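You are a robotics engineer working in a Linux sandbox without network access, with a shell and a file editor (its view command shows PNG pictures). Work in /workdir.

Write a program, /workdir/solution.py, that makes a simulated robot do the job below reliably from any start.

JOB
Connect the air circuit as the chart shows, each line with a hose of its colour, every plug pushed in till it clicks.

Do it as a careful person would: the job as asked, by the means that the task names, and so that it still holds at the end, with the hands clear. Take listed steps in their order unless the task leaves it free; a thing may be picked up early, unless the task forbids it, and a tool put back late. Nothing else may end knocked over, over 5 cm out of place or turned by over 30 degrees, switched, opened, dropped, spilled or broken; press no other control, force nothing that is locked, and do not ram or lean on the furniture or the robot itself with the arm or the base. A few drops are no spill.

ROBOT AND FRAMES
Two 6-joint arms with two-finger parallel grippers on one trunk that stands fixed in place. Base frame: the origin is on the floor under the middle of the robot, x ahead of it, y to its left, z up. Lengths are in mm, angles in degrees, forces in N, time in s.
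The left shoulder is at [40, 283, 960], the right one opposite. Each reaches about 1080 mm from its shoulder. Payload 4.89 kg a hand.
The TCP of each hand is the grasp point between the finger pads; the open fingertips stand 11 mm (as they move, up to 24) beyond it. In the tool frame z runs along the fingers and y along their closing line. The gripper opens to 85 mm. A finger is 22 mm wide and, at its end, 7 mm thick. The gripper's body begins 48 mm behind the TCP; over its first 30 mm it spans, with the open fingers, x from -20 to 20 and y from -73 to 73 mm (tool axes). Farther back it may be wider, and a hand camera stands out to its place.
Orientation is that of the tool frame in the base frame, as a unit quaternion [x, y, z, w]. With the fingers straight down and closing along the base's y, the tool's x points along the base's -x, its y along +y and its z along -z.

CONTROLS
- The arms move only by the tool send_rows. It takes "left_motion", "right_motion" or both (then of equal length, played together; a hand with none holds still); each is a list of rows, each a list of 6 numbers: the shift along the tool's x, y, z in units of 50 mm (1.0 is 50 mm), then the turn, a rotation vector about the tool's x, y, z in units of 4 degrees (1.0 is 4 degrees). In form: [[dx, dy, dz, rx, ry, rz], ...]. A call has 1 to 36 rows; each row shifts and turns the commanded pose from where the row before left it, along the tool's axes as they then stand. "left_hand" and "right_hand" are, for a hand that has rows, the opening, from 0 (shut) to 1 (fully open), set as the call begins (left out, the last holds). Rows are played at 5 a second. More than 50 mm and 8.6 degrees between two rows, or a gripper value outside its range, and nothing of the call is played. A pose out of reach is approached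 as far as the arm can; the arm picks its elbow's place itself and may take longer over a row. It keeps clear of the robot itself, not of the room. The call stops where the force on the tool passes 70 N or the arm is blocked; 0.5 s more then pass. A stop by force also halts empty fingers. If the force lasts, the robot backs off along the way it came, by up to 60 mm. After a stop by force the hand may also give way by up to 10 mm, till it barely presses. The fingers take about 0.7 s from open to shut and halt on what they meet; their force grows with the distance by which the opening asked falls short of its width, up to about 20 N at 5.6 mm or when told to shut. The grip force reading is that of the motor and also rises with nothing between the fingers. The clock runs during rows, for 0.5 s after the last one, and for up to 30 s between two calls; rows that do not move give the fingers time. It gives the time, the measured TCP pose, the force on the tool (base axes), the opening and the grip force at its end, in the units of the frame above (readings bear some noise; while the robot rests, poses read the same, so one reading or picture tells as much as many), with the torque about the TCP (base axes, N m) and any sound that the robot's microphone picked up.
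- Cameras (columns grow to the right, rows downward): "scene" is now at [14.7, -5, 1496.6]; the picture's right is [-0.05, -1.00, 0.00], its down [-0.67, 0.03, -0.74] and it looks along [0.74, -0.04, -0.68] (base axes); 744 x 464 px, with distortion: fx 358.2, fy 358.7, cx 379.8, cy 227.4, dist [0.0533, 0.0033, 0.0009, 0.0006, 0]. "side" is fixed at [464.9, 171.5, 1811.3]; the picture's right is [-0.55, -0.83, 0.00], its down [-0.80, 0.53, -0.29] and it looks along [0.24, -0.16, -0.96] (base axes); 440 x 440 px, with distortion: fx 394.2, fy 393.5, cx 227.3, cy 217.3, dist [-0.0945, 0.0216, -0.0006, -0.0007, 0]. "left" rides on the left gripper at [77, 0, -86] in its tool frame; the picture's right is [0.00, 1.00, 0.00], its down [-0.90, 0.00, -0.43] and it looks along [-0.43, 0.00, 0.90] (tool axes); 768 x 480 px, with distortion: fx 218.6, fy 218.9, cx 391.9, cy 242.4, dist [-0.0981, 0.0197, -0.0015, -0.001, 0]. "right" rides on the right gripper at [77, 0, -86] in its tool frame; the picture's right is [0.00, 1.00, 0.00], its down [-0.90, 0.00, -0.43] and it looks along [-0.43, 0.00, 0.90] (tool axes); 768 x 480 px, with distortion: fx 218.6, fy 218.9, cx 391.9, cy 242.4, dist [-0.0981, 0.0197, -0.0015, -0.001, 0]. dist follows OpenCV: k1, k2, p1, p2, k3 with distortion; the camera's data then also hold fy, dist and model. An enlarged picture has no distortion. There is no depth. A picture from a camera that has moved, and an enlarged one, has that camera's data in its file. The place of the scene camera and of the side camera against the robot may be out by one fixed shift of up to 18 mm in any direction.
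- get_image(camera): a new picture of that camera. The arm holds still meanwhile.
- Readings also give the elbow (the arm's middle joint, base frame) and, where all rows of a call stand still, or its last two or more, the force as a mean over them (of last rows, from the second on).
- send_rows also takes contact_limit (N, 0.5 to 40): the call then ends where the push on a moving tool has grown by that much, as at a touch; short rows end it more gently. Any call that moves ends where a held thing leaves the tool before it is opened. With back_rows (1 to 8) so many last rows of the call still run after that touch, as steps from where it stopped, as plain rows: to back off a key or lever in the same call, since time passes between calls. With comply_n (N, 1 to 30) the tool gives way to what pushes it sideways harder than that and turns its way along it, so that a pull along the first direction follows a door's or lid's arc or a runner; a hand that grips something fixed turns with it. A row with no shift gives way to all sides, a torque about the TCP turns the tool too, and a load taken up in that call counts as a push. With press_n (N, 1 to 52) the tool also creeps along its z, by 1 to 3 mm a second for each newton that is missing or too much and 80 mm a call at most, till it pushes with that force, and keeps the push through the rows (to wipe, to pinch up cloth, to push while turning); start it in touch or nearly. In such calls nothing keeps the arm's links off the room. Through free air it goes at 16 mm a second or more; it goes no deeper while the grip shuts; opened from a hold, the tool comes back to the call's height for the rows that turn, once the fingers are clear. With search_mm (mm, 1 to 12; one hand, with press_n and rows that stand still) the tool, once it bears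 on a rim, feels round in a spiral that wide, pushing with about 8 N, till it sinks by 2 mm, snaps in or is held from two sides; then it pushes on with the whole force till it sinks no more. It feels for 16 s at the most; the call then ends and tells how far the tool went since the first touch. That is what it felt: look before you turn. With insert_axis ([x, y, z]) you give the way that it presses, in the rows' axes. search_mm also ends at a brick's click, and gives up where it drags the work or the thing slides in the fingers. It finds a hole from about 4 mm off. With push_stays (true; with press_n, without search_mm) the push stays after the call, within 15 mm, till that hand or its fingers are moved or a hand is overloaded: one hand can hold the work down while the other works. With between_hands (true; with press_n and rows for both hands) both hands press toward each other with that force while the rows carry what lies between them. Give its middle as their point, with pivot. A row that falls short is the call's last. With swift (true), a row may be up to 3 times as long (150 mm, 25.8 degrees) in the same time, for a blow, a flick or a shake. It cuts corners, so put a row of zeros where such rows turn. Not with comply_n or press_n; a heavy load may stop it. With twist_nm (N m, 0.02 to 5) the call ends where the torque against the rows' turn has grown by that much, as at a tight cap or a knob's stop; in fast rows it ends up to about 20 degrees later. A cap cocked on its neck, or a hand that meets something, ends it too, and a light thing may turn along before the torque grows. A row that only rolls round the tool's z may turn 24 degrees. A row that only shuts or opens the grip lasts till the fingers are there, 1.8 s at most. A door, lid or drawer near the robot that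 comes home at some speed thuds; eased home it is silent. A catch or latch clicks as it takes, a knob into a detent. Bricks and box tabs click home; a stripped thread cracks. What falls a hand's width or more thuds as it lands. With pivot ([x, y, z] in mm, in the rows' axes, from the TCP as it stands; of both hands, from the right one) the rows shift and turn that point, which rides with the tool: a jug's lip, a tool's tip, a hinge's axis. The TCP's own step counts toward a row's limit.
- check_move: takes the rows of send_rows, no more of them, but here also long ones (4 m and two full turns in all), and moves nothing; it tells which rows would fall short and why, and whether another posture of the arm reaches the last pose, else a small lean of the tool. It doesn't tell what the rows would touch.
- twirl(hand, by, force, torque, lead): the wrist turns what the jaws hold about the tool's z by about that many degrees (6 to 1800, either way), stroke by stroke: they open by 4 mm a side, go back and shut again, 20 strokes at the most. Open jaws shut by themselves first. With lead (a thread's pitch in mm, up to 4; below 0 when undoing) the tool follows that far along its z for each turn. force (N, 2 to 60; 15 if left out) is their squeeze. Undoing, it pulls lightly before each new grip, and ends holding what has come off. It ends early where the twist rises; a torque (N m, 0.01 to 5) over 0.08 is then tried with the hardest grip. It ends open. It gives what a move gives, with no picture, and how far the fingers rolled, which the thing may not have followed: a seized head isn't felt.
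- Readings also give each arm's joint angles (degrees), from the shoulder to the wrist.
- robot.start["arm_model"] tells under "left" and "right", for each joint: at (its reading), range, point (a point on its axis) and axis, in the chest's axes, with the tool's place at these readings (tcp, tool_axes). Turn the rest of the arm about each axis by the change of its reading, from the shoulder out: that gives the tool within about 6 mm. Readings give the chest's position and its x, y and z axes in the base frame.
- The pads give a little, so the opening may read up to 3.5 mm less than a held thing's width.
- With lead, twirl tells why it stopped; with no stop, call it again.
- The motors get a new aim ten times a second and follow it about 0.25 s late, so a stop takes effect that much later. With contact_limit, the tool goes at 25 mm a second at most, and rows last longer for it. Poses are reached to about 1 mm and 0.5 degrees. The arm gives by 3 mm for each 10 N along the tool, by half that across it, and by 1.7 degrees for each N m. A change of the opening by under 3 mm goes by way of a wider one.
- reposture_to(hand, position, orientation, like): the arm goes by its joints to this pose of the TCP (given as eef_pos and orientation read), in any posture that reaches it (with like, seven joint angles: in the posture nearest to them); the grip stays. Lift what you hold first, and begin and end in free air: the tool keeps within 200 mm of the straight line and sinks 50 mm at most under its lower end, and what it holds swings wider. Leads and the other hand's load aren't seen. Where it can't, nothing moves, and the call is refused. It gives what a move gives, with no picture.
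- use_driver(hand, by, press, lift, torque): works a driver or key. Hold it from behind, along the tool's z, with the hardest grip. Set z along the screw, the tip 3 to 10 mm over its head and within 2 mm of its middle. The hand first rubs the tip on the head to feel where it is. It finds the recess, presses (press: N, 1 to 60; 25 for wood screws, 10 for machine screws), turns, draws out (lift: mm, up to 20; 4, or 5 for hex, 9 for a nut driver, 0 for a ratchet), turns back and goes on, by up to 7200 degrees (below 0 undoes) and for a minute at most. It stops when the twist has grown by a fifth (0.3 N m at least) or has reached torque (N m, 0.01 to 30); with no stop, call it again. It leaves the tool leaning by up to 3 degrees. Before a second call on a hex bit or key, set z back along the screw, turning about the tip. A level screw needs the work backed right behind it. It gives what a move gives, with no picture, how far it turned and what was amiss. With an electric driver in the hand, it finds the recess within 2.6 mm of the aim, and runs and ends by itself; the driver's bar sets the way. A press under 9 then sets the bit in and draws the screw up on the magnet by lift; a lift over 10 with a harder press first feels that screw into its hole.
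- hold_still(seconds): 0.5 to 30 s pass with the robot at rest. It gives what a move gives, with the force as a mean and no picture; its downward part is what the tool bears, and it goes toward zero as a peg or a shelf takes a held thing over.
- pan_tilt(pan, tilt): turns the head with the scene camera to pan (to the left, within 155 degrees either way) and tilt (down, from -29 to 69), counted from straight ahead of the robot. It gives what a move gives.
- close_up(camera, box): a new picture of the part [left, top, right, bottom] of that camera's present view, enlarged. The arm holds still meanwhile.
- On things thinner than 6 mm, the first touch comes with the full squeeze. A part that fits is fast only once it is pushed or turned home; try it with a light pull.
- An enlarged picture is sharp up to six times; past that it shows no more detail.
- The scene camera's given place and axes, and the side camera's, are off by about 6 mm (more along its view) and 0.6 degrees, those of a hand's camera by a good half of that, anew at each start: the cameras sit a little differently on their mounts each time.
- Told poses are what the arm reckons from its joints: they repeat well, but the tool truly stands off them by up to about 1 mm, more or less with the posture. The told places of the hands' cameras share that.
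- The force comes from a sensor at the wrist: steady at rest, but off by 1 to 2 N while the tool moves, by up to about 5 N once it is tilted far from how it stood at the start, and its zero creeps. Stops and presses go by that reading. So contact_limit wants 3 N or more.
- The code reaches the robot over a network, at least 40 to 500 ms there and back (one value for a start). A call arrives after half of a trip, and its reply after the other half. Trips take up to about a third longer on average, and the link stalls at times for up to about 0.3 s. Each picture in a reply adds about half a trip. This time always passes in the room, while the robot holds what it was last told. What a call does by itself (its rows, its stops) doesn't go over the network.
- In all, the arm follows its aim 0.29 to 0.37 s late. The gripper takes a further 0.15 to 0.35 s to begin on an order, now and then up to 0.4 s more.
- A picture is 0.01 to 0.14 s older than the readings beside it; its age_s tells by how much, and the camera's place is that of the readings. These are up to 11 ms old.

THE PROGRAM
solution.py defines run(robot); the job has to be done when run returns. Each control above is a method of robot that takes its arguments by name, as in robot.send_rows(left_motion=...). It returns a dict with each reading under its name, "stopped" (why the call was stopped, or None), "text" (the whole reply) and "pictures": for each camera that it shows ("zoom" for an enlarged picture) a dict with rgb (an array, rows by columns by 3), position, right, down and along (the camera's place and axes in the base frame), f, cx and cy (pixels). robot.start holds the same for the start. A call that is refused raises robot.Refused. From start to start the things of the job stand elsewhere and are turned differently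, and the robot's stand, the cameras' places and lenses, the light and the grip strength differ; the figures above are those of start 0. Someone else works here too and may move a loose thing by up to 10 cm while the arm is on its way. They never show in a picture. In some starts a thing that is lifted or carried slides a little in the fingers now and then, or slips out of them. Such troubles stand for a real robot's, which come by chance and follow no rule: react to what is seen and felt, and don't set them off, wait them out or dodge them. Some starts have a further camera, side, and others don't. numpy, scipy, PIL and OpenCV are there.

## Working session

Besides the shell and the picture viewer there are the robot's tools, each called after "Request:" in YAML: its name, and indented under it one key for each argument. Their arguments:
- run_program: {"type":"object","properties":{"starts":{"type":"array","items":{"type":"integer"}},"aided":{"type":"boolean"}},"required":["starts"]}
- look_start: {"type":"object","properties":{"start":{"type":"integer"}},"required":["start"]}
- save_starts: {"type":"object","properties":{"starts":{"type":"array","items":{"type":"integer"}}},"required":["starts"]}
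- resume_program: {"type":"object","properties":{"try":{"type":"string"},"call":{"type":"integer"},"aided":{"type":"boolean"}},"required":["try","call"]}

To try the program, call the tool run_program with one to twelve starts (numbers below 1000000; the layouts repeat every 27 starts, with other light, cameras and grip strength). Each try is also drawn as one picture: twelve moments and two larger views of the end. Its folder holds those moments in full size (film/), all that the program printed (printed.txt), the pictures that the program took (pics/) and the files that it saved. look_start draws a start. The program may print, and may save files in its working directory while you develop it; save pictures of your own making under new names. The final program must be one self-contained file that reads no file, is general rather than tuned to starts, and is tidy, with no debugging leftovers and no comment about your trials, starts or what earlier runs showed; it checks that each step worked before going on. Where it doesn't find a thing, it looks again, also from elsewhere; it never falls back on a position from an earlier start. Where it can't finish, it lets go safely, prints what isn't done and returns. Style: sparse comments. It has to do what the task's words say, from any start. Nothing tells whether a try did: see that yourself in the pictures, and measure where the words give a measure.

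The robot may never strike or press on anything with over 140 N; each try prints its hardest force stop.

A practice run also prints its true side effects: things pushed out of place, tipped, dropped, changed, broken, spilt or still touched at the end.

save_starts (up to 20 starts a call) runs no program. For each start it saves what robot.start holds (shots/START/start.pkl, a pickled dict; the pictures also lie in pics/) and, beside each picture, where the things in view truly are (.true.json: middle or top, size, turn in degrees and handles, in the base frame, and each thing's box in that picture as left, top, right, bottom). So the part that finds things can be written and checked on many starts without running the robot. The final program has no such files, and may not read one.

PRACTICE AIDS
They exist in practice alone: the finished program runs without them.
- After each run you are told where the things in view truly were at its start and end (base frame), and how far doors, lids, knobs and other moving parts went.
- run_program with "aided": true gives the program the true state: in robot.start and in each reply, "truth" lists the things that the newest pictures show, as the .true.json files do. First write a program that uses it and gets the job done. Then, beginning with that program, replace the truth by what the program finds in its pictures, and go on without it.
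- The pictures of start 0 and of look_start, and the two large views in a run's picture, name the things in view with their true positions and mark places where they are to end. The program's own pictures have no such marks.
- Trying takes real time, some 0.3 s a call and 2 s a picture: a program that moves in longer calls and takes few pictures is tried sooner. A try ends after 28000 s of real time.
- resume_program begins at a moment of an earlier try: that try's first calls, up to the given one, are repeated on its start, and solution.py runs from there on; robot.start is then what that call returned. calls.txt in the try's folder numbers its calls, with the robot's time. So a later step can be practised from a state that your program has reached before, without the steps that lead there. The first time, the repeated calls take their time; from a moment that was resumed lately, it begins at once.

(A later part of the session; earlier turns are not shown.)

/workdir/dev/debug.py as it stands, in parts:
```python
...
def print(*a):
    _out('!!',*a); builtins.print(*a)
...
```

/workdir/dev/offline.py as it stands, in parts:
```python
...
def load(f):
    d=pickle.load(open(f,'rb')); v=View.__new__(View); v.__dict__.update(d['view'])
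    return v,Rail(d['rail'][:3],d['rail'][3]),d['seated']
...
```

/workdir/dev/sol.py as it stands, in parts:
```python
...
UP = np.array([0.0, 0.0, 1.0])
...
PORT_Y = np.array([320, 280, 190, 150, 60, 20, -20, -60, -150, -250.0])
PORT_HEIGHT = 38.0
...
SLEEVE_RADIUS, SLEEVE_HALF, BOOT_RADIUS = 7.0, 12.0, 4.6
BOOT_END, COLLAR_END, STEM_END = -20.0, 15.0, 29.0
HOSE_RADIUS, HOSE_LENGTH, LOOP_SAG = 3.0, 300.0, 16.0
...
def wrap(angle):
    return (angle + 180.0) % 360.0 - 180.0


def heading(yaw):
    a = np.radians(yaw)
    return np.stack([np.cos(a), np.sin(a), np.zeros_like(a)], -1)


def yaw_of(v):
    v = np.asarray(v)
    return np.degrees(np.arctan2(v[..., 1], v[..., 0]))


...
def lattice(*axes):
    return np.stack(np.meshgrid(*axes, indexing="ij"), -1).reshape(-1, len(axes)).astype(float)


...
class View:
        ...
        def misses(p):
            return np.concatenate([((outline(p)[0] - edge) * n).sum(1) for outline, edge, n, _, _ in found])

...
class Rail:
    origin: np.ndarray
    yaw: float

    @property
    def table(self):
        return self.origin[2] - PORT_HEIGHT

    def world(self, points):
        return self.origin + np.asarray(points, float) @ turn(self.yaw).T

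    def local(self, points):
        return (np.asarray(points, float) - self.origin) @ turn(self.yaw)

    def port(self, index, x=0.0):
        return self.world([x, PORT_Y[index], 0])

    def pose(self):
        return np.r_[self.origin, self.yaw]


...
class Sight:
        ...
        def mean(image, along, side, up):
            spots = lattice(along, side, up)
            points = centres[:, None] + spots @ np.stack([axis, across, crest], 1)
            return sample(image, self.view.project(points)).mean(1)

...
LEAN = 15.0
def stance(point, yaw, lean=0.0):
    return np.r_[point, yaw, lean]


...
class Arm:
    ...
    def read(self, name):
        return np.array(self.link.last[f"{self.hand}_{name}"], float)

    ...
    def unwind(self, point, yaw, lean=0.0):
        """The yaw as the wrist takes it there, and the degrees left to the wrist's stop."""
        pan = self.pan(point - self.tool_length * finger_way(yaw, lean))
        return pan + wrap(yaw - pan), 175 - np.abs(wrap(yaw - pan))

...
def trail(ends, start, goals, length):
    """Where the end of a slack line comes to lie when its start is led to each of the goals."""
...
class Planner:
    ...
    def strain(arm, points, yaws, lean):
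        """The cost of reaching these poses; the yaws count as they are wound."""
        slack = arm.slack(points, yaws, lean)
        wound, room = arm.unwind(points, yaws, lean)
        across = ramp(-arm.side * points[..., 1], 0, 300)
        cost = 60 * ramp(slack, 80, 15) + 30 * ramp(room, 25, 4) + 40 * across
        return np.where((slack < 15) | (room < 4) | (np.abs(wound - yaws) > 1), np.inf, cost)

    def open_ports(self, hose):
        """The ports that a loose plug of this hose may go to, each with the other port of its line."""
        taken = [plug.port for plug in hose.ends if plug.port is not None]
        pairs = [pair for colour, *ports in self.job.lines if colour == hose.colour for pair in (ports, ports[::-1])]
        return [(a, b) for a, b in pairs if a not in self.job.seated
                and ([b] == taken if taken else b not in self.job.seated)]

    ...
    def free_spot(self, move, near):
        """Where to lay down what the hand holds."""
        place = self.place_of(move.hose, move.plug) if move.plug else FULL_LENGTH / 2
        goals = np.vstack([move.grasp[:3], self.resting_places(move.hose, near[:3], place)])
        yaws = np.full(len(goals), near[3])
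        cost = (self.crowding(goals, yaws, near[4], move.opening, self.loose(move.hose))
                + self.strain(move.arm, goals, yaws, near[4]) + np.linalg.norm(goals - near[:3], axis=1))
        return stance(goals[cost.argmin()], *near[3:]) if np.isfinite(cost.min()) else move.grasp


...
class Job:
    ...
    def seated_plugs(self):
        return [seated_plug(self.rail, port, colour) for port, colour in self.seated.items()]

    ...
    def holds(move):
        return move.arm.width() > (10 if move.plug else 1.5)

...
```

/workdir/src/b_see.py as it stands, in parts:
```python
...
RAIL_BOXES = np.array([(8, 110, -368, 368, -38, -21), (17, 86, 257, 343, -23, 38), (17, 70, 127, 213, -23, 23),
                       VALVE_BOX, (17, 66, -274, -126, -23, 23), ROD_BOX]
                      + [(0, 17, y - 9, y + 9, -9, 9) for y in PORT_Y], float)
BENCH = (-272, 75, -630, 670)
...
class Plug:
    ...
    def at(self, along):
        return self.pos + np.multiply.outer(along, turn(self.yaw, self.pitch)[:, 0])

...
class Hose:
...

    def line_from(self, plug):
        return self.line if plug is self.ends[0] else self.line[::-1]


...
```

```bash
cd /workdir; cat > dev/calib3.py <<'EOF'
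exec(open('dev/calib2.py').read().split('def tr(')[0])
def tr(g,t,port,k1,k2,L1,L2,push):
    gate=np.array([-k1,PORT_Y[port],0.]); m=np.array([-k2,PORT_Y[port],0.])
    t=trail(t,g,gate[None],L1); t=trail(t,gate,m[None],L2)[0]
    return t
S2=[s for s in S if np.hypot(*(tr(*s[:3],150,75,290,275,0)-[-75,PORT_Y[s[2]],0])[:2])>235]
f=lambda x:np.concatenate([(tr(g,t,p,*x,0)-t2)[:2] for g,t,p,t2,*_ in S2])
r=least_squares(f,[150,75,290,275],loss='soft_l1',f_scale=8,diff_step=1e-3); print(len(S2),r.x,np.abs(r.fun).reshape(-1,2).mean(0),np.abs(r.fun).max())
for s in S:
    g,t,p,t2,y2,y1,d,n=s; o=[0,PORT_Y[p]]; q=tr(g,t,p,*r.x,0)
    if np.linalg.norm((q-t2)[:2])>22: print(d[5:],n,(g[:2]-o).round(),(t[:2]-o).round(),'pred',(q[:2]-o).round(),'got',(t2[:2]-o).round(),'yaw',round(y1),round(y2))
a=np.array([(abs(yaw_of(s[3]-[-75,PORT_Y[s[2]],0])),abs(s[4])) for s in S2]); print(np.polyfit(*a.T,1)*100,np.polyval(np.polyfit(*a.T,1),[90,120]),(a[:,1]-np.polyval(np.polyfit(*a.T,1),a[:,0])).std())
print('shifts')
for d,n,col,kind,nums,A,B in R:
    if kind=='rake' or len(nums)!=11: continue
    g=np.array(nums[:3]); G=np.array(nums[5:8])
    h=min((h for h in A if h[0]==col),key=lambda h:np.linalg.norm(h[2][:,:2]-g[:2],axis=1).min())
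    h2=min((h for h in B if h[0]==col),key=lambda h:np.linalg.norm(h[2][:,:2]-G[:2],axis=1).min())
    e=lambda h:[(*(x[0][:2]-g[:2]).round().astype(int).tolist(),'P' if x[2] is not None else round(x[1])) for x in sorted(h[1],key=lambda x:x[0][1])]
    print(kind,(G-g)[:2].round(),round(nums[8]-nums[3]),e(h),e(h2))
print('rakes')
for d,n,col,kind,nums,A,B in R:
    if kind!='rake': continue
    g=np.array(nums[:3])
    h=min((h for h in A if h[0]==col),key=lambda h:np.linalg.norm(h[2][:,:2]-g[:2],axis=1).min())
    h2=min((h for h in B if h[0]==col),key=lambda h:np.linalg.norm(h[2][:,:2]-g[:2]+[50,0],axis=1).min())
    e=lambda h:[(*(x[0][:2]-g[:2]).round().astype(int).tolist(),) for x in sorted(h[1],key=lambda x:x[0][1])]
    print(e(h),e(h2))
EOF
python3 dev/calib3.py
```

```text
26 [230.   43.9 603.3 285.9] [13.4  7.6] 36.50658588644033
012_start10 4 [-145.  167.] [ -98. -167.] pred [ -98. -167.] got [ -93. -217.] yaw -88 -49
012_start10 8 [-103.   -5.] [ -37. -334.] pred [ -87. -248.] got [ -50. -266.] yaw -68 -59
012_start0 9 [-74. 181.] [ -83. -154.] pred [ -83. -154.] got [ -93. -197.] yaw -91 -54
012_start0 34 [-178. -267.] [-27.  33.] pred [-27.  33.] got [-22.  58.] yaw 78 90
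012_start24 2 [-55. 193.] [-106. -140.] pred [-106. -140.] got [ -98. -192.] yaw -100 -31
012_start24 9 [-244. -192.] [-237.  145.] pred [-237.  145.] got [-233.  195.] yaw 96 102
012_start24 11 [-190.  212.] [-175.  549.] pred [-187.  248.] got [-211.  238.] yaw 91 106
012_start18 4 [-214.  -10.] [-125. -336.] pred [-143. -268.] got [-173. -257.] yaw -76 -99
012_start18 10 [-80.  14.] [-71. 340.] pred [-109.  259.] got [-90. 281.] yaw 62 80
012_start18 19 [-171. -314.] [ -73. -637.] pred [-156. -263.] got [-131. -271.] yaw -72 -90
012_start18 22 [-213.  331.] [-143.  655.] pred [-180.  251.] got [-207.  239.] yaw 68 108
[  146.5 -6486.6] [ 67.  110.9] 5.958012236222705
shifts
hose [-22.   0.] 0 [(23, -39, -57), (140, 174, 'P')] [(1, -39, -66), (140, 174, 'P')]
hose [-44.  40.] 0 [(32, -61, -59), (68, 205, 'P')] [(-18, -24, -54), (68, 205, 'P')]
hose [-8. 40.] 0 [(50, -104, -60), (104, 146, 'P')] [(-3, -81, -64), (104, 146, 'P')]
hose [-52.   0.] 0 [(89, -73, -35), (85, 134, 'P')] [(16, -93, -54), (85, 134, 'P')]
plug [-18.   2.] 90 [(0, 0, -78), (-77, 328, 113)] [(-17, -7, -10), (-90, 256, 69)]
hose [ 24. 120.] 0 [(-37, -137, -94), (112, 125, 'P')] [(-57, -50, -121), (112, 125, 'P')]
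hose [-167.   40.] 0 [(-37, -272, -98), (9, 65, 91)] [(-72, -212, -57), (-153, 104, 87)]
hose [ 44. -80.] 0 [(106, -80, 'P'), (-38, 182, 96)] [(106, -80, 'P'), (-23, 108, 106)]
hose [20.  0.] 0 [(107, -147, 'P'), (-23, 41, 106)] [(107, -147, 'P'), (0, 47, 103)]
hose [  21. -120.] 0 [(108, -84, 'P'), (-27, 179, 94)] [(108, -84, 'P'), (-51, 63, 104)]
plug [-114.  253.] 135 [(0, 0, -84)] [(-104, 247, 53), (61, 310, 32)]
hose [-87. 160.] 0 [(-127, -36, 53), (38, 26, 33)] [(50, 130, 'P'), (50, 260, 'P')]
hose [-83.  58.] 0 [(-15, 50, 100)] [(-98, 69, 41)]
hose [160. 280.] 0 [(222, 118, 'P')] [(222, 118, 'P'), (23, 275, 25)]
hose [  91. -280.] 0 [(153, -185, 'P'), (-46, -28, 25)] [(38, -266, -22), (153, -185, 'P')]
hose [ 64. 120.] 0 [(38, -90, -18), (126, 29, 'P')] [(53, -26, -21), (126, 29, 'P')]
hose [24. 80.] 0 [(36, -77, -23), (111, -23, 'P')] [(111, -23, 'P'), (23, -13, -13)]
hose [-39.   0.] 0 [(1, -48, -89), (98, -1, 'P')] [(-48, -62, -98), (98, -1, 'P')]
hose [-28.   0.] 0 [(56, -81, -54), (134, 116, 'P')] [(7, -91, -70), (134, 116, 'P')]
hose [ 50. -40.] 0 [(112, -69, 'P'), (33, 180, 66)] [(112, -69, 'P'), (18, 167, 105)]
hose [ 16. -40.] 0 [(78, -186, 'P'), (-16, 50, 105)] [(78, -186, 'P'), (2, 41, 142)]
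plug [14.  0.] -45 [(76, -226, 'P'), (0, 0, 143)] [(76, -226, 'P'), (30, 4, 129)]
plug [-16. -40.] -45 [(46, -230, 'P'), (0, 0, 129)] [(46, -230, 'P'), (5, -17, 134)]
plug [-18.   0.] -45 [(44, -210, 'P'), (0, 0, 134)] [(44, -210, 'P'), (0, 7, 131)]
plug [-18.   0.] -45 [(44, -217, 'P'), (0, 0, 131)] [(44, -217, 'P'), (-24, 1, 71)]
hose [-12. 120.] 0 [(20, -116, -78), (100, 154, 'P')] [(-19, -9, -58), (100, 154, 'P')]
hose [  25. -120.] 0 [(87, -112, 'P'), (12, 169, 80)] [(87, -112, 'P'), (11, 49, 83)]
hose [-101.    0.] 0 [(86, -68, 'P'), (6, 95, 85)] [(86, -68, 'P'), (-91, 74, 114)]
hose [33.  0.] 0 [(145, -79, 'P'), (-32, 63, 114)] [(145, -79, 'P'), (-3, 84, 100)]
plug [-85.  80.] 0 [(37, -335, -99), (0, 0, 94)] [(19, -241, -72), (-79, 82, 102)]
hose [ -4. 120.] 0 [(-8, -141, -90), (108, 131, 'P')] [(-50, -44, -88), (108, 131, 'P')]
rakes
[(7, -64), (-20, 274)] [(-63, -66), (-20, 268)]
[(-35, -280), (8, 54)] [(-77, -276), (-77, 55)]
[(23, -280), (-8, 57)] [(23, -267), (-72, 57)]
[(24, -282), (-6, 55)] [(25, -268), (-70, 56)]
[(10, -52), (-84, 272)] [(-60, -53), (-103, 276)]
[(-3, -55), (8, 282)] [(-62, -56), (4, 274)]
[(-57, -266), (10, 63)] [(-58, -271), (-41, 65)]
[(-3, -65), (12, 275)] [(-63, -65), (12, 264)]
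[(-60, -269), (14, 60)] [(-89, -273), (-60, 63)]
[(53, -223), (-21, 108)] [(45, -200), (-39, 109)]
[(-125, -173), (50, 110)] [(-130, -199), (11, 103)]
[(-113, -260), (29, 42)] [(-130, -253), (-33, 54)]
[(8, -32), (-77, 293)] [(-74, -32), (-106, 288)]
[(-27, -283), (6, 54)] [(-26, -281), (-63, 54)]
[(-18, -133), (15, 202)] [(-24, -128), (9, 187)]
[(8, -135), (7, 202)] [(-10, -126), (15, 187)]
[(15, -30), (40, 281)] [(-51, -27), (22, 292)]
[(-47, -91), (25, 228)] [(-68, -104), (31, 208)]
[(-102, -265), (8, 51)] [(-119, -252), (-69, 55)]
```

```bash
cd /workdir; mkdir -p old; cp -r src old/src_v12; cat > src/d_plan.py <<'EOF'


# ---------------------------------------------------------------- planning

PLUG_OPENING, HOSE_OPENING = 21.0, 13.0
RAKE_LEAN = 25.0
SEATED = -COLLAR_END
FULL_LENGTH = HOSE_LENGTH - 2 * BOOT_END
KNEE = -55.0  # where the hose of a seated plug turns aside
FLAT = np.array([1.0, 1.0, 0.0])


@dataclass(eq=False)
class Move:
    """connect: a plug goes to a port. shift, unplug: the grasp is led to a goal. rake, nudge: shut fingers push."""
    kind: str
    cost: float
    arm: Arm
    hose: Hose
    plug: Plug
    grasp: np.ndarray
    goal: np.ndarray = None
    port: int = None

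    @property
    def pushes(self):
        return self.kind in ("rake", "nudge")

    @property
    def opening(self):
        return 0.0 if self.pushes else PLUG_OPENING if self.plug else HOSE_OPENING


@dataclass
class Lays:
    """Ways in which a hose lies or might lie: both plugs (2, n, 3), their yaws (2, n), the line (n, k, 3)."""
    plugs: np.ndarray
    yaws: np.ndarray
    line: np.ndarray
    doubt: float = 0.0


class Clutter:
    """Balls (x, y, z, radius) that are in the way."""

    def __init__(self, parts):
        self.balls = np.vstack([np.zeros((2, 4))] + parts)
        self.tree = cKDTree(self.balls[:, :2])

    def room(self, points):
        return self.tree.query(points[..., :2])[0]

    def finger_gaps(self, points, yaws, lean, opening):
        """The room that is left round a hand that takes something at each of the points."""
        count = len(self.balls) if len(points) < 10 else min(len(self.balls), 24)
        balls = self.balls[self.tree.query(points[:, :2], count)[1]]
        d = (balls[..., :3] - points[:, None]) @ np.stack([heading(yaws), heading(yaws + 90), 0 * points + UP], 2)
        height = d[..., 2] + balls[..., 3] + 4
        along, across = d[..., 0] + d[..., 2] * np.tan(np.radians(lean)), np.abs(d[..., 1])
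        wide = opening / 2 + np.interp(height, (6, 8, 38, 46, 50, 95), (7, 13.5, 13.5, 29, 32, 54))
        thick = np.interp(height, (38, 42, 58, 62), (11, 14, 14, 20))
        fingers = np.maximum(np.maximum(np.abs(along) - thick, across - wide) - balls[..., 3], -3 * height)
        camera = np.maximum(np.maximum(np.abs(along + 70) - 45, across - 30), 80 - 1.5 * lean - height)
        return np.minimum(fingers, camera).min(1)


def ramp(value, low, high):
    return np.clip((value - low) / (high - low), 0, 1)


def span(a, b):
    return np.linalg.norm((a - b)[..., :2], axis=-1)


def between(a, b, count):
    return np.linspace(*np.broadcast_arrays(a, b), count, axis=-2)


def plug_balls(plug):
    return np.c_[plug.at([-16, -8, 0, 8, 16, 25]), [5, 7, 7, 7, 6, 4]]


def hose_balls(hose, table):
    """Balls that fill a hose, and how far along it they lie from its first plug."""
    along = 5.0 * np.arange(len(hose.line)) - BOOT_END
    radii = HOSE_RADIUS + 3 * ramp(hose.line[:, 2] - table, 5, 15)
    balls = [np.c_[hose.line, radii]] + [plug_balls(plug) for plug in hose.ends]
    ends = [np.full(6, place) for place in (0, along[-1] - BOOT_END)[:len(hose.ends)]]
    return np.vstack(balls), np.concatenate([along] + ends)


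def rail_balls(rail):
    rims = []
    for x0, x1, y0, y1, _, top in RAIL_BOXES:
        xs, ys = (np.linspace(a, b, int((b - a) / 9) + 2) for a, b in ((x0, x1), (y0, y1)))
        rims += [lattice([x0], ys, [top]), lattice(xs, [y0, y1], [top])]
    points = rail.world(np.vstack(rims))
    return np.c_[points, np.zeros(len(points))]


def trail(ends, start, goals, least, most):
    """Where the end of a hose comes to lie when its start is led to each of the goals, and how far it is pushed."""
    ends, pushed = ends + 0 * goals + 0 * start, 0.0
    for share in np.linspace(0, 1, 14):
        d = (ends - start - share * (goals - start)) * FLAT
        length = np.linalg.norm(d, axis=1) + 1e-6
        change = np.clip(length, least, most) - length
        ends, pushed = ends + d * (change / length)[:, None], pushed + np.maximum(change, 0)
    return ends, pushed


def outward_yaw(rail, port, points):
    """The direction that the hose from this port takes at these points, counted on from its way out."""
    return rail.yaw + 180 + 1.25 * wrap(yaw_of(points - rail.port(port, KNEE)) - rail.yaw - 180)


def push_stance(rail, kind, grasp):
    """Where shut fingers begin: for a rake just behind the hose, for a nudge just over it."""
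    x, y, _ = rail.local(grasp[:3])
    if kind == "rake":
        return stance(rail.world([min(x + 13.5, -5), y, 9.5 - PORT_HEIGHT]), rail.yaw, RAKE_LEAN)
    return stance(rail.world([x, y, 11.5 - PORT_HEIGHT]), grasp[3])


class Planner:
    """Picks the next move. Loose hoses are first laid out of the way, so that no loop comes to lie over them."""

    def __init__(self, job):
        self.job, self.rail = job, job.rail
        self.balls = {hose: hose_balls(hose, self.rail.table) for hose in job.hoses}
        self.fixed = Clutter([rail_balls(self.rail)] + [plug_balls(plug) for plug in job.seated_plugs()])
        self.others = {hose: Clutter([self.balls[other][0] for other in job.hoses if other is not hose])
                       for hose in job.hoses}
        self.loose = [hose for hose in job.hoses if not hose.ports]
        self.begun = [hose for hose in job.hoses if len(hose.ports) == 1 and self.open_ports(hose)]
        self.loops = [ports for _, *ports in job.lines if all(port in job.seated for port in ports)]
        self.lays = {hose: self.lay_of(hose) for hose in self.loose + self.begun}

    def lay_of(self, hose):
        """How the hose lies; the end of its line stands in for a plug that is not seen."""
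        ends = (hose.ends + [Plug(hose.colour, hose.line[-1], hose.yaw_at(len(hose.line) - 1))])[:2]
        yaws = np.array([end.yaw for end in ends], float)
        if hose.ports:
            free = int(ends[0].port is not None)
            line = hose.line[::1 if free else -1]
            turns = np.r_[self.rail.yaw + 180, yaw_of(np.diff(line[::3], axis=0)), yaws[free]]
            yaws[free] = np.unwrap(turns, period=360)[-1]
        return Lays(np.array([[end.pos] for end in ends]), yaws[:, None], hose.line[None])

    def open_ports(self, hose):
        """The ports that a loose plug of this hose may go to, each with the other port of its line."""
        pairs = [pair for colour, *ports in self.job.lines if colour == hose.colour for pair in (ports, ports[::-1])]
        return [(a, b) for a, b in pairs if a not in self.job.seated
                and ([b] == hose.ports if hose.ports else b not in self.job.seated)]

    def around(self, hose, place):
        """All hoses, but for the part of this one round a place along it."""
        balls, along = self.balls[hose]
        return Clutter([self.others[hose].balls, balls[np.abs(along - place) > 42]])

    def place_of(self, hose, end):
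        return end * (5.0 * len(hose.line) - 5 - 2 * BOOT_END)

    # ------------------------------------------------------------ costs

    def crowding(self, points, yaws, lean, opening, clutter, doubt=0.0):
        hard = self.fixed.finger_gaps(points, yaws, lean, opening)
        soft = clutter.finger_gaps(points, yaws, lean, opening)
        cost = np.interp(soft, (-20, -2, 2 + doubt / 4, 8 + doubt), (1500, 700, 100, 0)) + 80 * ramp(hard, 8 + doubt, 0)
        for place in self.job.setbacks:
            cost += 250 * (span(points, place) < 15)
        return np.where(hard < 1.5, np.inf, cost)

    @staticmethod
    def strain(arm, points, yaws, lean):
        """The cost of reaching these poses; the yaws count as they are wound."""
        slack = arm.slack(points, yaws, lean)
        wound, room = arm.unwind(points, yaws, lean)
        across = ramp(-arm.side * points[..., 1], 0, 300)
        cost = 40 * ramp(slack, 80, 20) + 30 * ramp(room, 25, 4) + 20 * across
        return np.where((slack < 20) | (room < 4) | (np.abs(wound - yaws) > 1), np.inf, cost)

    def brink(self, points):
        x, y, _ = np.moveaxis(self.rail.local(points), -1, 0)
        return 500 * ramp(np.minimum(x - BENCH[0], np.minimum(y - BENCH[2], BENCH[3] - y) - 25), 32, -10)

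    def sweep(self, hose, starts, ends):
        """The cost of drawing a plug over the bench, through other hoses."""
        touch = ramp(self.others[hose].room(between(starts, ends, 9)[:, 1:]), 22, 8).mean(1)
        return np.minimum(touch * span(starts, ends), 80)

    def intrusion(self, lays, ports):
        """How much a loose hose lies where the loop between these ports does; 1 and more within it."""
        middle, half = PORT_Y[ports].mean(), np.ptp(PORT_Y[ports]) / 2
        depth, corner = 35 + 0.87 * np.sqrt(max(HOSE_LENGTH ** 2 / 4 - half ** 2, 0)), 55

        def outside(points):
            x, y, _ = np.moveaxis(self.rail.local(points), -1, 0)
            a, b = corner - x - depth, corner + np.abs(y - middle) - half - 8
            return np.hypot(np.maximum(a, 0), np.maximum(b, 0)) + np.minimum(np.maximum(a, b), 0) - corner

        line = outside(lays.line)
        touch = np.maximum(ramp(line.min(1), 12 + lays.doubt, -5), ramp(outside(lays.plugs).min(0), 30 + lays.doubt, 5))
        return touch + ramp(line, 12, -80).mean(1)

    def burial(self, hose, ports):
        return 600 * sum(self.intrusion(self.lays[other], ports)[0] for other in self.loose if other is not hose)

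    def disorder(self, hose, lays):
        """The cost of a loose hose's lying where loops go, against other hoses or at the bench's edge."""
        twins = sum(other.colour == hose.colour for other in self.loose) > 1
        areas = [ports for colour, *ports in self.job.lines
                 if colour != hose.colour or twins or any(port in self.job.seated for port in ports)]
        room = self.others[hose].room(np.concatenate([lays.line, lays.plugs.swapaxes(0, 1)], 1))
        return (sum(130 * self.intrusion(lays, ports) for ports in areas) + self.brink(lays.plugs).max(0)
                + 60 * ramp(room.min(1), 30, 8) + 200 * ramp(room, 36, 10).mean(1))

    def tail_cost(self, hose, points, tails, port, side):
        """What it costs that the other plug comes to lie where it does, once the first is in this port."""
        gate, knee = self.rail.port(port, KNEE - 130), self.rail.port(port, KNEE)
        rests, first = trail(tails, points, gate[None], np.minimum(span(points, tails), 230), 325)
        rests, second = trail(rests, gate, knee[None], 260, 283)
        yaws = outward_yaw(self.rail, port, rests)
        aside = side * (self.rail.local(rests)[:, 1] - PORT_Y[port])
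        crowding = self.crowding(rests, yaws, LEAN, PLUG_OPENING, self.others[hose], 22)
        return (np.minimum(0.5 * crowding, 350) + self.brink(rests) + self.sweep(hose, tails, rests)
                + 1.5 * np.maximum(first + second - 30, 0) + 400 * ramp(aside, 170, 0))

    def connections(self, hose, lays, end, clutter):
        """For each arm and port, the costs of connecting this end of the hose."""
        points, yaws = lays.plugs[end], lays.yaws[end]
        base = self.crowding(points, yaws, LEAN, PLUG_OPENING, clutter, lays.doubt)
        if not hose.ports:
            base = base + 900 * len(self.begun) + sum(300 * self.intrusion(lays, ports) for ports in self.loops)
        for port, partner in self.open_ports(hose):
            side = np.sign(PORT_Y[partner] - PORT_Y[port])
            mouth = self.rail.port(port, SEATED)
            cost = base + 0.1 * span(points, mouth) + self.burial(hose, [port, partner])
            if not hose.ports:
                cost = cost + self.tail_cost(hose, points, lays.plugs[1 - end], port, side)
            for arm in self.job.arms:
                if port not in arm.mouths:
                    continue
                wound = arm.unwind(points, yaws, LEAN)[0]
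                if hose.ports:
                    left = yaws - 180 - 180 * side
                    curl = 450 * (np.abs(wound - left) > 180) + np.maximum(np.abs(left) - 130, 0)
                else:
                    curl = 2.5 * np.maximum(np.abs(wound + 90 * side) - 70, 0)
                yield (cost + curl + self.strain(arm, points, wound, LEAN) + 120 * self.job.misses.count((arm, port))
                       + self.strain(arm, mouth, self.rail.yaw, LEAN)), arm, port, wound

    def trouble(self, hose, lays, connections):
        """All that speaks against these lays of a hose, given the costs of connecting it from there."""
        worst = np.full(len(lays.line), 1600.0 if hose.ports else 600.0)
        prospects = np.min([worst] + list(connections), 0)
        return prospects + (self.brink(lays.plugs).max(0) if hose.ports else self.disorder(hose, lays))

    # ------------------------------------------------------------ moves

    def connects(self, hose):
        for end, plug in enumerate(hose.ends):
            if plug.port is None:
                clutter = self.around(hose, self.place_of(hose, end))
                for cost, arm, port, wound in self.connections(hose, self.lays[hose], end, clutter):
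                    yield Move("connect", cost[0] + 400 * (len(hose.ends) < 2), arm, hose, plug,
                               stance(plug.pos, wound[0], LEAN), port=port)

    def resting_places(self):
        spots = lattice(np.arange(BENCH[0] + 37, 30, 20), np.arange(BENCH[2] + 60, BENCH[3] - 50, 30), [0])
        spots = self.rail.world(spots + (SLEEVE_RADIUS - PORT_HEIGHT) * UP)
        return spots[self.fixed.room(spots) > 55]

    def grasps(self, hose):
        """Plug (or None), point, place along the hose, yaw toward its second end and crowding of each grasp."""
        def rated(plug, point, place, yaw):
            opening = PLUG_OPENING if plug else HOSE_OPENING
            cost = self.crowding(point[None], np.array([yaw]), 0, opening, self.around(hose, place))[0]
            return plug, point, place, yaw, cost + 40 * (plug is None)

        found = [rated(plug, plug.pos, self.place_of(hose, end), plug.yaw + 180 * (1 - end))
                 for end, plug in enumerate(hose.ends) if plug.port is None]
        for first in range(4, len(hose.line) - 4, 9):
            stretch = [rated(None, np.r_[hose.line[i, :2], self.rail.table + 5], 5.0 * i - BOOT_END, hose.yaw_at(i))
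                       for i in range(first, min(first + 9, len(hose.line) - 4), 2)]
            found.append(min(stretch, key=lambda grasp: grasp[4]))
        return [grasp for grasp in found if grasp[4] < 500]

    def led(self, hose, point, place, yaw, goals):
        """How the hose lies once this point of it is led to each goal; the hand's turns and the cost of the way."""
        now = self.lays[hose]
        length = max(self.place_of(hose, 1), FULL_LENGTH * (len(hose.ends) < 2 and not hose.ports))
        arcs = np.abs(np.array([0, length]) - place)
        seated = [end for end, plug in enumerate(hose.ends) if plug.port is not None]
        tail = seated[0] if seated else arcs.argmax()
        head = 1 - tail
        plugs, yaws = np.zeros((2, len(goals), 3)), np.zeros((2, len(goals)))
        cost = 0.05 * span(point, goals) + 0.5 * self.sweep(hose, point, goals)

        def drag(end):
            chord = span(now.plugs[end, 0], point)
            plugs[end], pushed = trail(now.plugs[end], point, goals, 0.95 * chord, max(chord, 0.97 * arcs[end]))
            yaws[end] = yaw_of(plugs[end] - goals)
            return 2 * np.maximum(pushed - 25, 0) + self.sweep(hose, now.plugs[end], plugs[end])

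        if seated:
            knee, free = self.rail.port(hose.ports[0], KNEE), arcs[tail] + KNEE - SEATED
            reach = span(between(point, goals, 8), knee)
            cost += 2 * np.maximum(min(0.85 * free, reach[0, 0]) - reach.min(1) - 10, 0)
            cost[reach[:, -1] > free - 15] = np.inf
            plugs[tail], yaws[head] = now.plugs[tail], outward_yaw(self.rail, hose.ports[0], goals)
        else:
            cost += drag(tail)
            yaws[head] = yaws[tail] + 180
        turns = wrap(yaws[head] - yaw - 180 * tail)
        plugs[head] = goals + arcs[head] * heading(yaws[head])
        if arcs[head] > 100:
            ahead = yaws[head].copy()
            cost += drag(head)
            yaws[head] = ahead + wrap(yaws[head] - ahead)
        line = np.concatenate([between(plugs[0], goals, 8), between(goals, plugs[1], 8)], 1)
        if min(arcs) < 60:
            line = between(plugs[0], plugs[1], 16)
        return Lays(plugs, yaws, line, 10.0), turns, cost + 0.1 * np.abs(turns)

    def shifts(self, hose, before):
        """For each grasp and arm the best place to lay the hose down; its cost is less what it gains."""
        places = self.resting_places()
        free = [end for end in (0, 1) if end >= len(hose.ends) or hose.ends[end].port is None]
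        for plug, point, place, yaw, crowding in self.grasps(hose):
            goals = places[(span(places, point) > 25) & (span(places, point) < (800 if plug else 350))]
            lays, turns, way = self.led(hose, point, place, yaw, goals)
            after = self.trouble(hose, lays, (option[0] for end in free
                                              for option in self.connections(hose, lays, end, self.others[hose])))
            opening = PLUG_OPENING if plug else HOSE_OPENING
            way += 0.3 * self.crowding(goals, yaw + turns, 0, opening, self.others[hose])
            for arm, back in itertools.product(self.job.arms, (0, 180)):
                wound = arm.unwind(point, yaw + back)[0]
                if self.fixed.finger_gaps(point[None], wound[None], 0, opening)[0] > 1.5:
                    cost = crowding + way + self.strain(arm, point, wound, 0) + self.strain(arm, goals, wound + turns, 0)
                    cost = 0.6 * cost + after - before + 30 * min(hose.covered, 2)
                    k = cost.argmin()
                    yield Move("shift", cost[k], arm, hose, plug, stance(point, wound), stance(goals[k], wound + turns[k]))

    def push(self, kind, cost, hose, grasp, stroke):
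        start = push_stance(self.rail, kind, grasp)
        way, yaws = between(start[:3], start[:3] + stroke, 8), np.full(8, start[3])
        balls = self.others[hose].balls
        cost += self.crowding(way, yaws, start[4], 0, Clutter([balls[balls[:, 2] > self.rail.table + 14]])).max()
        gaps = self.others[hose].finger_gaps(way, yaws, start[4], 0)
        cost += 100 * ramp(gaps[0], 3, -5) + 60 * ramp(gaps.min(), 5, -5)
        for arm in self.job.arms:
            yield Move(kind, cost + self.strain(arm, way, yaws, start[4]).max(), arm, hose, None, grasp,
                       grasp + stance(stroke, 0))

    def rakes(self, hose):
        for i in range(3, len(hose.line) - 3, 2):
            x, y, z = self.rail.local(hose.line[i])
            yaw, from_end = hose.yaw_at(i), 5 * min(i, len(hose.line) - i)
            if -48 < x < 10 and abs(y) < 380 and z < 12 - PORT_HEIGHT and abs(np.sin(np.radians(yaw))) > 0.7:
                stroke = -(x + 75) * heading(self.rail.yaw)
                squeeze = ramp(self.others[hose].room(hose.line[max(i - 14, 0):i + 15] + stroke), 30, 10).mean()
                cost = 250 + 8 * max(x + 24, 0) + 0.4 * abs(from_end - 40) + 200 * squeeze
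                yield from self.push("rake", cost, hose, stance(hose.line[i], yaw), stroke)

    def nudges(self, hose):
        """A plug that lies against another hose is pushed on along its axis, out of its company."""
        for plug in hose.ends:
            stroke = 85 * heading(plug.yaw)
            if plug.port is None and self.others[hose].room(plug.pos) < 22:
                cost = 480 + self.brink(plug.pos + stroke) + 200 * ramp(self.others[hose].room(plug.at(65)), 30, 10)
                for back in (0, 180):
                    yield from self.push("nudge", cost, hose, stance(plug.at(-42), wrap(plug.yaw + back)), stroke)

    def unplugs(self, hose, cost):
        for plug in hose.ends:
            for arm in self.job.arms:
                if plug.port in arm.mouths:
                    move = Move("unplug", cost + 250 * sum(span(plug.pos, place) < 15 for place in self.job.setbacks),
                                arm, hose, plug, stance(plug.pos, self.rail.yaw, LEAN))
                    move.goal = self.free_spot(move, move.grasp - stance(200 * heading(self.rail.yaw), 0))
                    yield move

    def best_move(self):
        def cheapest(moves, limit, bonus=lambda move: 0):
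            return min((move for move in moves if move.cost < limit), key=lambda m: m.cost - bonus(m), default=None)

        hoses = [hose for hose in self.begun + self.loose if self.open_ports(hose)]
        astray = [hose for hose in self.job.hoses if len(hose.ports) == 1 < len(hose.ends) and hose not in hoses]
        connects = [move for hose in hoses for move in self.connects(hose)]
        before = {hose: self.trouble(hose, self.lays[hose], ([move.cost] for move in connects if move.hose is hose))[0]
                  for hose in hoses}
        impatience = 40 * max(self.job.idle - (3 if self.begun else 10), 0)
        last_resorts = [move for hose in self.loose for move in (*self.rakes(hose), *self.nudges(hose))]
        last_resorts += [move for hose in self.begun
                         for move in (*self.rakes(hose), *self.unplugs(hose, 900 - 2 * impatience))]
        return (cheapest([move for hose in astray for move in self.unplugs(hose, 0)], 500)
                or cheapest(connects, 200 + impatience, lambda m: 0.3 * (before[m.hose] - m.cost) - 40 * min(m.hose.covered, 2))
                or cheapest([move for hose in hoses for move in self.shifts(hose, before[hose])], -40 - impatience)
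                or cheapest(connects + last_resorts, np.inf))

    def free_spot(self, move, near):
        """Where to lay down what the hand holds."""
        goals = self.resting_places()
        for plug in move.hose.ends:
            if plug.port is not None and plug is not move.plug:
                knee = self.rail.port(plug.port, KNEE)
                goals = goals[span(goals, knee) < max(span(move.grasp, knee), span(near, knee))]
        yaws = np.full(len(goals), near[3])
        cost = (self.crowding(goals, yaws, near[4], move.opening, self.others[move.hose], 10)
                + self.strain(move.arm, goals, yaws, near[4]) + span(goals, near[:3]))
        return stance(goals[cost.argmin()], *near[3:]) if np.isfinite(cost).any() else move.grasp
EOF
python3 - <<'EOF'
import re
p='/workdir/src/b_see.py'; s=open(p).read()
s=s.replace('''    def line_from(self, plug):
        return self.line if plug is self.ends[0] else self.line[::-1]
''','''    @property
    def ports(self):
        return [plug.port for plug in self.ends if plug.port is not None]

    def yaw_at(self, index):
        return yaw_of(self.line[min(index + 3, len(self.line) - 1)] - self.line[max(index - 3, 0)])
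''')
open(p,'w').write(s)
p='/workdir/src/d_plan.py'; s=open(p).read()
s=s.replace("return np.linalg.norm((a - b)[..., :2], axis=-1)","return np.linalg.norm(a[..., :2] - b[..., :2], axis=-1)")
open(p,'w').write(s)
EOF
python3 - <<'EOF'
import json,glob
print(glob.glob('/workdir/shots/0/pics/*')); d=json.load(open(glob.glob('/workdir/shots/0/pics/*scene.true.json')[0]))
print(str(d)[:1500])
EOF
cat dev/fit0.py | head -30
```

```text
['/workdir/shots/0/pics/000_scene.png', '/workdir/shots/0/pics/000_left.json', '/workdir/shots/0/pics/000_left.png', '/workdir/shots/0/pics/000_side.true.json', '/workdir/shots/0/pics/000_scene.json', '/workdir/shots/0/pics/000_scene.true.json', '/workdir/shots/0/pics/000_right.true.json', '/workdir/shots/0/pics/000_right.png', '/workdir/shots/0/pics/000_left.true.json', '/workdir/shots/0/pics/000_side.json', '/workdir/shots/0/pics/000_right.json', '/workdir/shots/0/pics/000_side.png']
{'time_s': 0.0, 'things': [{'name': 'air hose', 'centre': [772.0, -179.0, 744.0], 'corners': [[726.0, -322.0, 748.0], [817.0, -36.0, 747.0], [817.0, -36.0, 747.0], [726.0, -322.0, 748.0]], 'top_z': 749.0, 'box': [381, 226, 481, 245]}, {'name': 'hose plug', 'centre': [825.0, -13.0, 747.0], 'size': [15.0, 14.0, 49.0], 'yaw': -19.0, 'tilt': 90, 'foot_top_z': [740.0, 754.0], 'box': [365, 222, 381, 228]}, {'name': 'hose plug', 'centre': [719.0, -344.0, 747.0], 'size': [15.0, 14.0, 49.0], 'yaw': 163.0, 'tilt': 88, 'foot_top_z': [740.0, 755.0], 'box': [480, 243, 499, 249]}, {'name': 'air hose', 'centre': [768.0, 283.0, 745.0], 'corners': [[736.0, 137.0, 748.0], [778.0, 432.0, 747.0], [778.0, 432.0, 747.0], [736.0, 137.0, 748.0]], 'top_z': 748.0, 'box': [220, 239, 320, 249]}, {'name': 'hose plug', 'centre': [778.0, 455.0, 747.0], 'size': [15.0, 14.0, 49.0], 'yaw': 1.0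, 'tilt': 90, 'foot_top_z': [737.0, 757.0], 'box': [203, 239, 221, 244]}, {'name': 'hose plug', 'centre': [728.0, 115.0, 748.0], 'size': [15.0, 14.0, 49.0], 'yaw': 158.0, 'tilt': 89, 'foot_top_z': [737.0, 758.0], 'box': [320, 246, 337, 253]}, {'name': 'air hose', 'centre': [794.0, 195.0, 745.0], 'corners': [[710.0, 72.0, 748.0], [864.0, 328.0, 747.0], [864.0, 328.0, 747.0], [710.0, 72.0, 748.0]], 'top_z': 748.0, 'box': [263, 219, 344, 253]}, {'name': 'hose plug', 'centre': [872.0, 350.0, 747.0], 'size': [15.0, 14.0, 49.0], 'yaw': -21.0, 'tilt': 90, 'foot_top_z': [737.0, 757.0], 'box': [249, 215, 263, 222]}, {'name': 'hos
from dev.base import *
import glob
from scipy.optimize import least_squares
from scipy import ndimage as ndi
def sample(img,uv):
    return ndi.map_coordinates(img,[uv[...,1],uv[...,0]],order=1,mode='nearest')
def contour(eye,r,x0,x1,n=14):
    """silhouette points + tangents of a cylinder along x"""
    mid=np.arctan2(eye[2],eye[1]); half=np.arccos(min(1,r/np.hypot(eye[1],eye[2])))
    P=[];T=[]
    for x,faces in((x0,eye[0]<x0),(x1,eye[0]>x1)):
        t=np.linspace(-1,1,n+2)[1:-1]
        a=mid+np.pi+t*(np.pi-half) if faces else mid+t*half
        P.append(np.c_[np.full(n,x),r*np.cos(a),r*np.sin(a)]);T.append(np.c_[np.zeros(n),-np.sin(a),np.cos(a)])
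    m=max(2,int((x1-x0)/1.5))
    for a in(mid-half,mid+half):
        P.append(np.c_[np.linspace(x0,x1,m+2)[1:-1],np.full(m,r*np.cos(a)),np.full(m,r*np.sin(a))]);T.append(np.tile([1.,0,0],(m,1)))
    return np.vstack(P),np.vstack(T)
def edges(c,img,P,T,centre,reach):
    u=project(c,P); t=project(c,P+.1*T)-u; n=np.c_[t[:,1],-t[:,0]]; n/=np.linalg.norm(n,axis=1)[:,None]
    n*=np.sign(((u-project(c,centre))*n).sum(1))[:,None]
    s=np.arange(-reach,reach+.01,.25)
    g=-np.gradient(sample(img,u[:,None]+s[None,:,None]*n[:,None]),.25,axis=1)
    k=(g*np.exp(-.5*(s/reach)**2)).argmax(1); w=g[np.arange(len(k)),k]
    w[(k==0)|(k==len(s)-1)|(u[:,0]<3)|(u[:,0]>img.shape[1]-4)|(u[:,1]<3)|(u[:,1]>img.shape[0]-4)]=0
    return u+s[k][:,None]*n,n,np.maximum(w,0)
def Rz(y): return Rot.from_euler('z',y,degrees=True).as_matrix()
def dark(c,s=1.0): return -np.log(cv2.GaussianBlur(c['rgb'].max(2).astype(np.float32),(0,0),s)+8)
YS=np.array([320,280,190,150,60,20,-20,-60,-150,-252.])
def blob(c,P):
```

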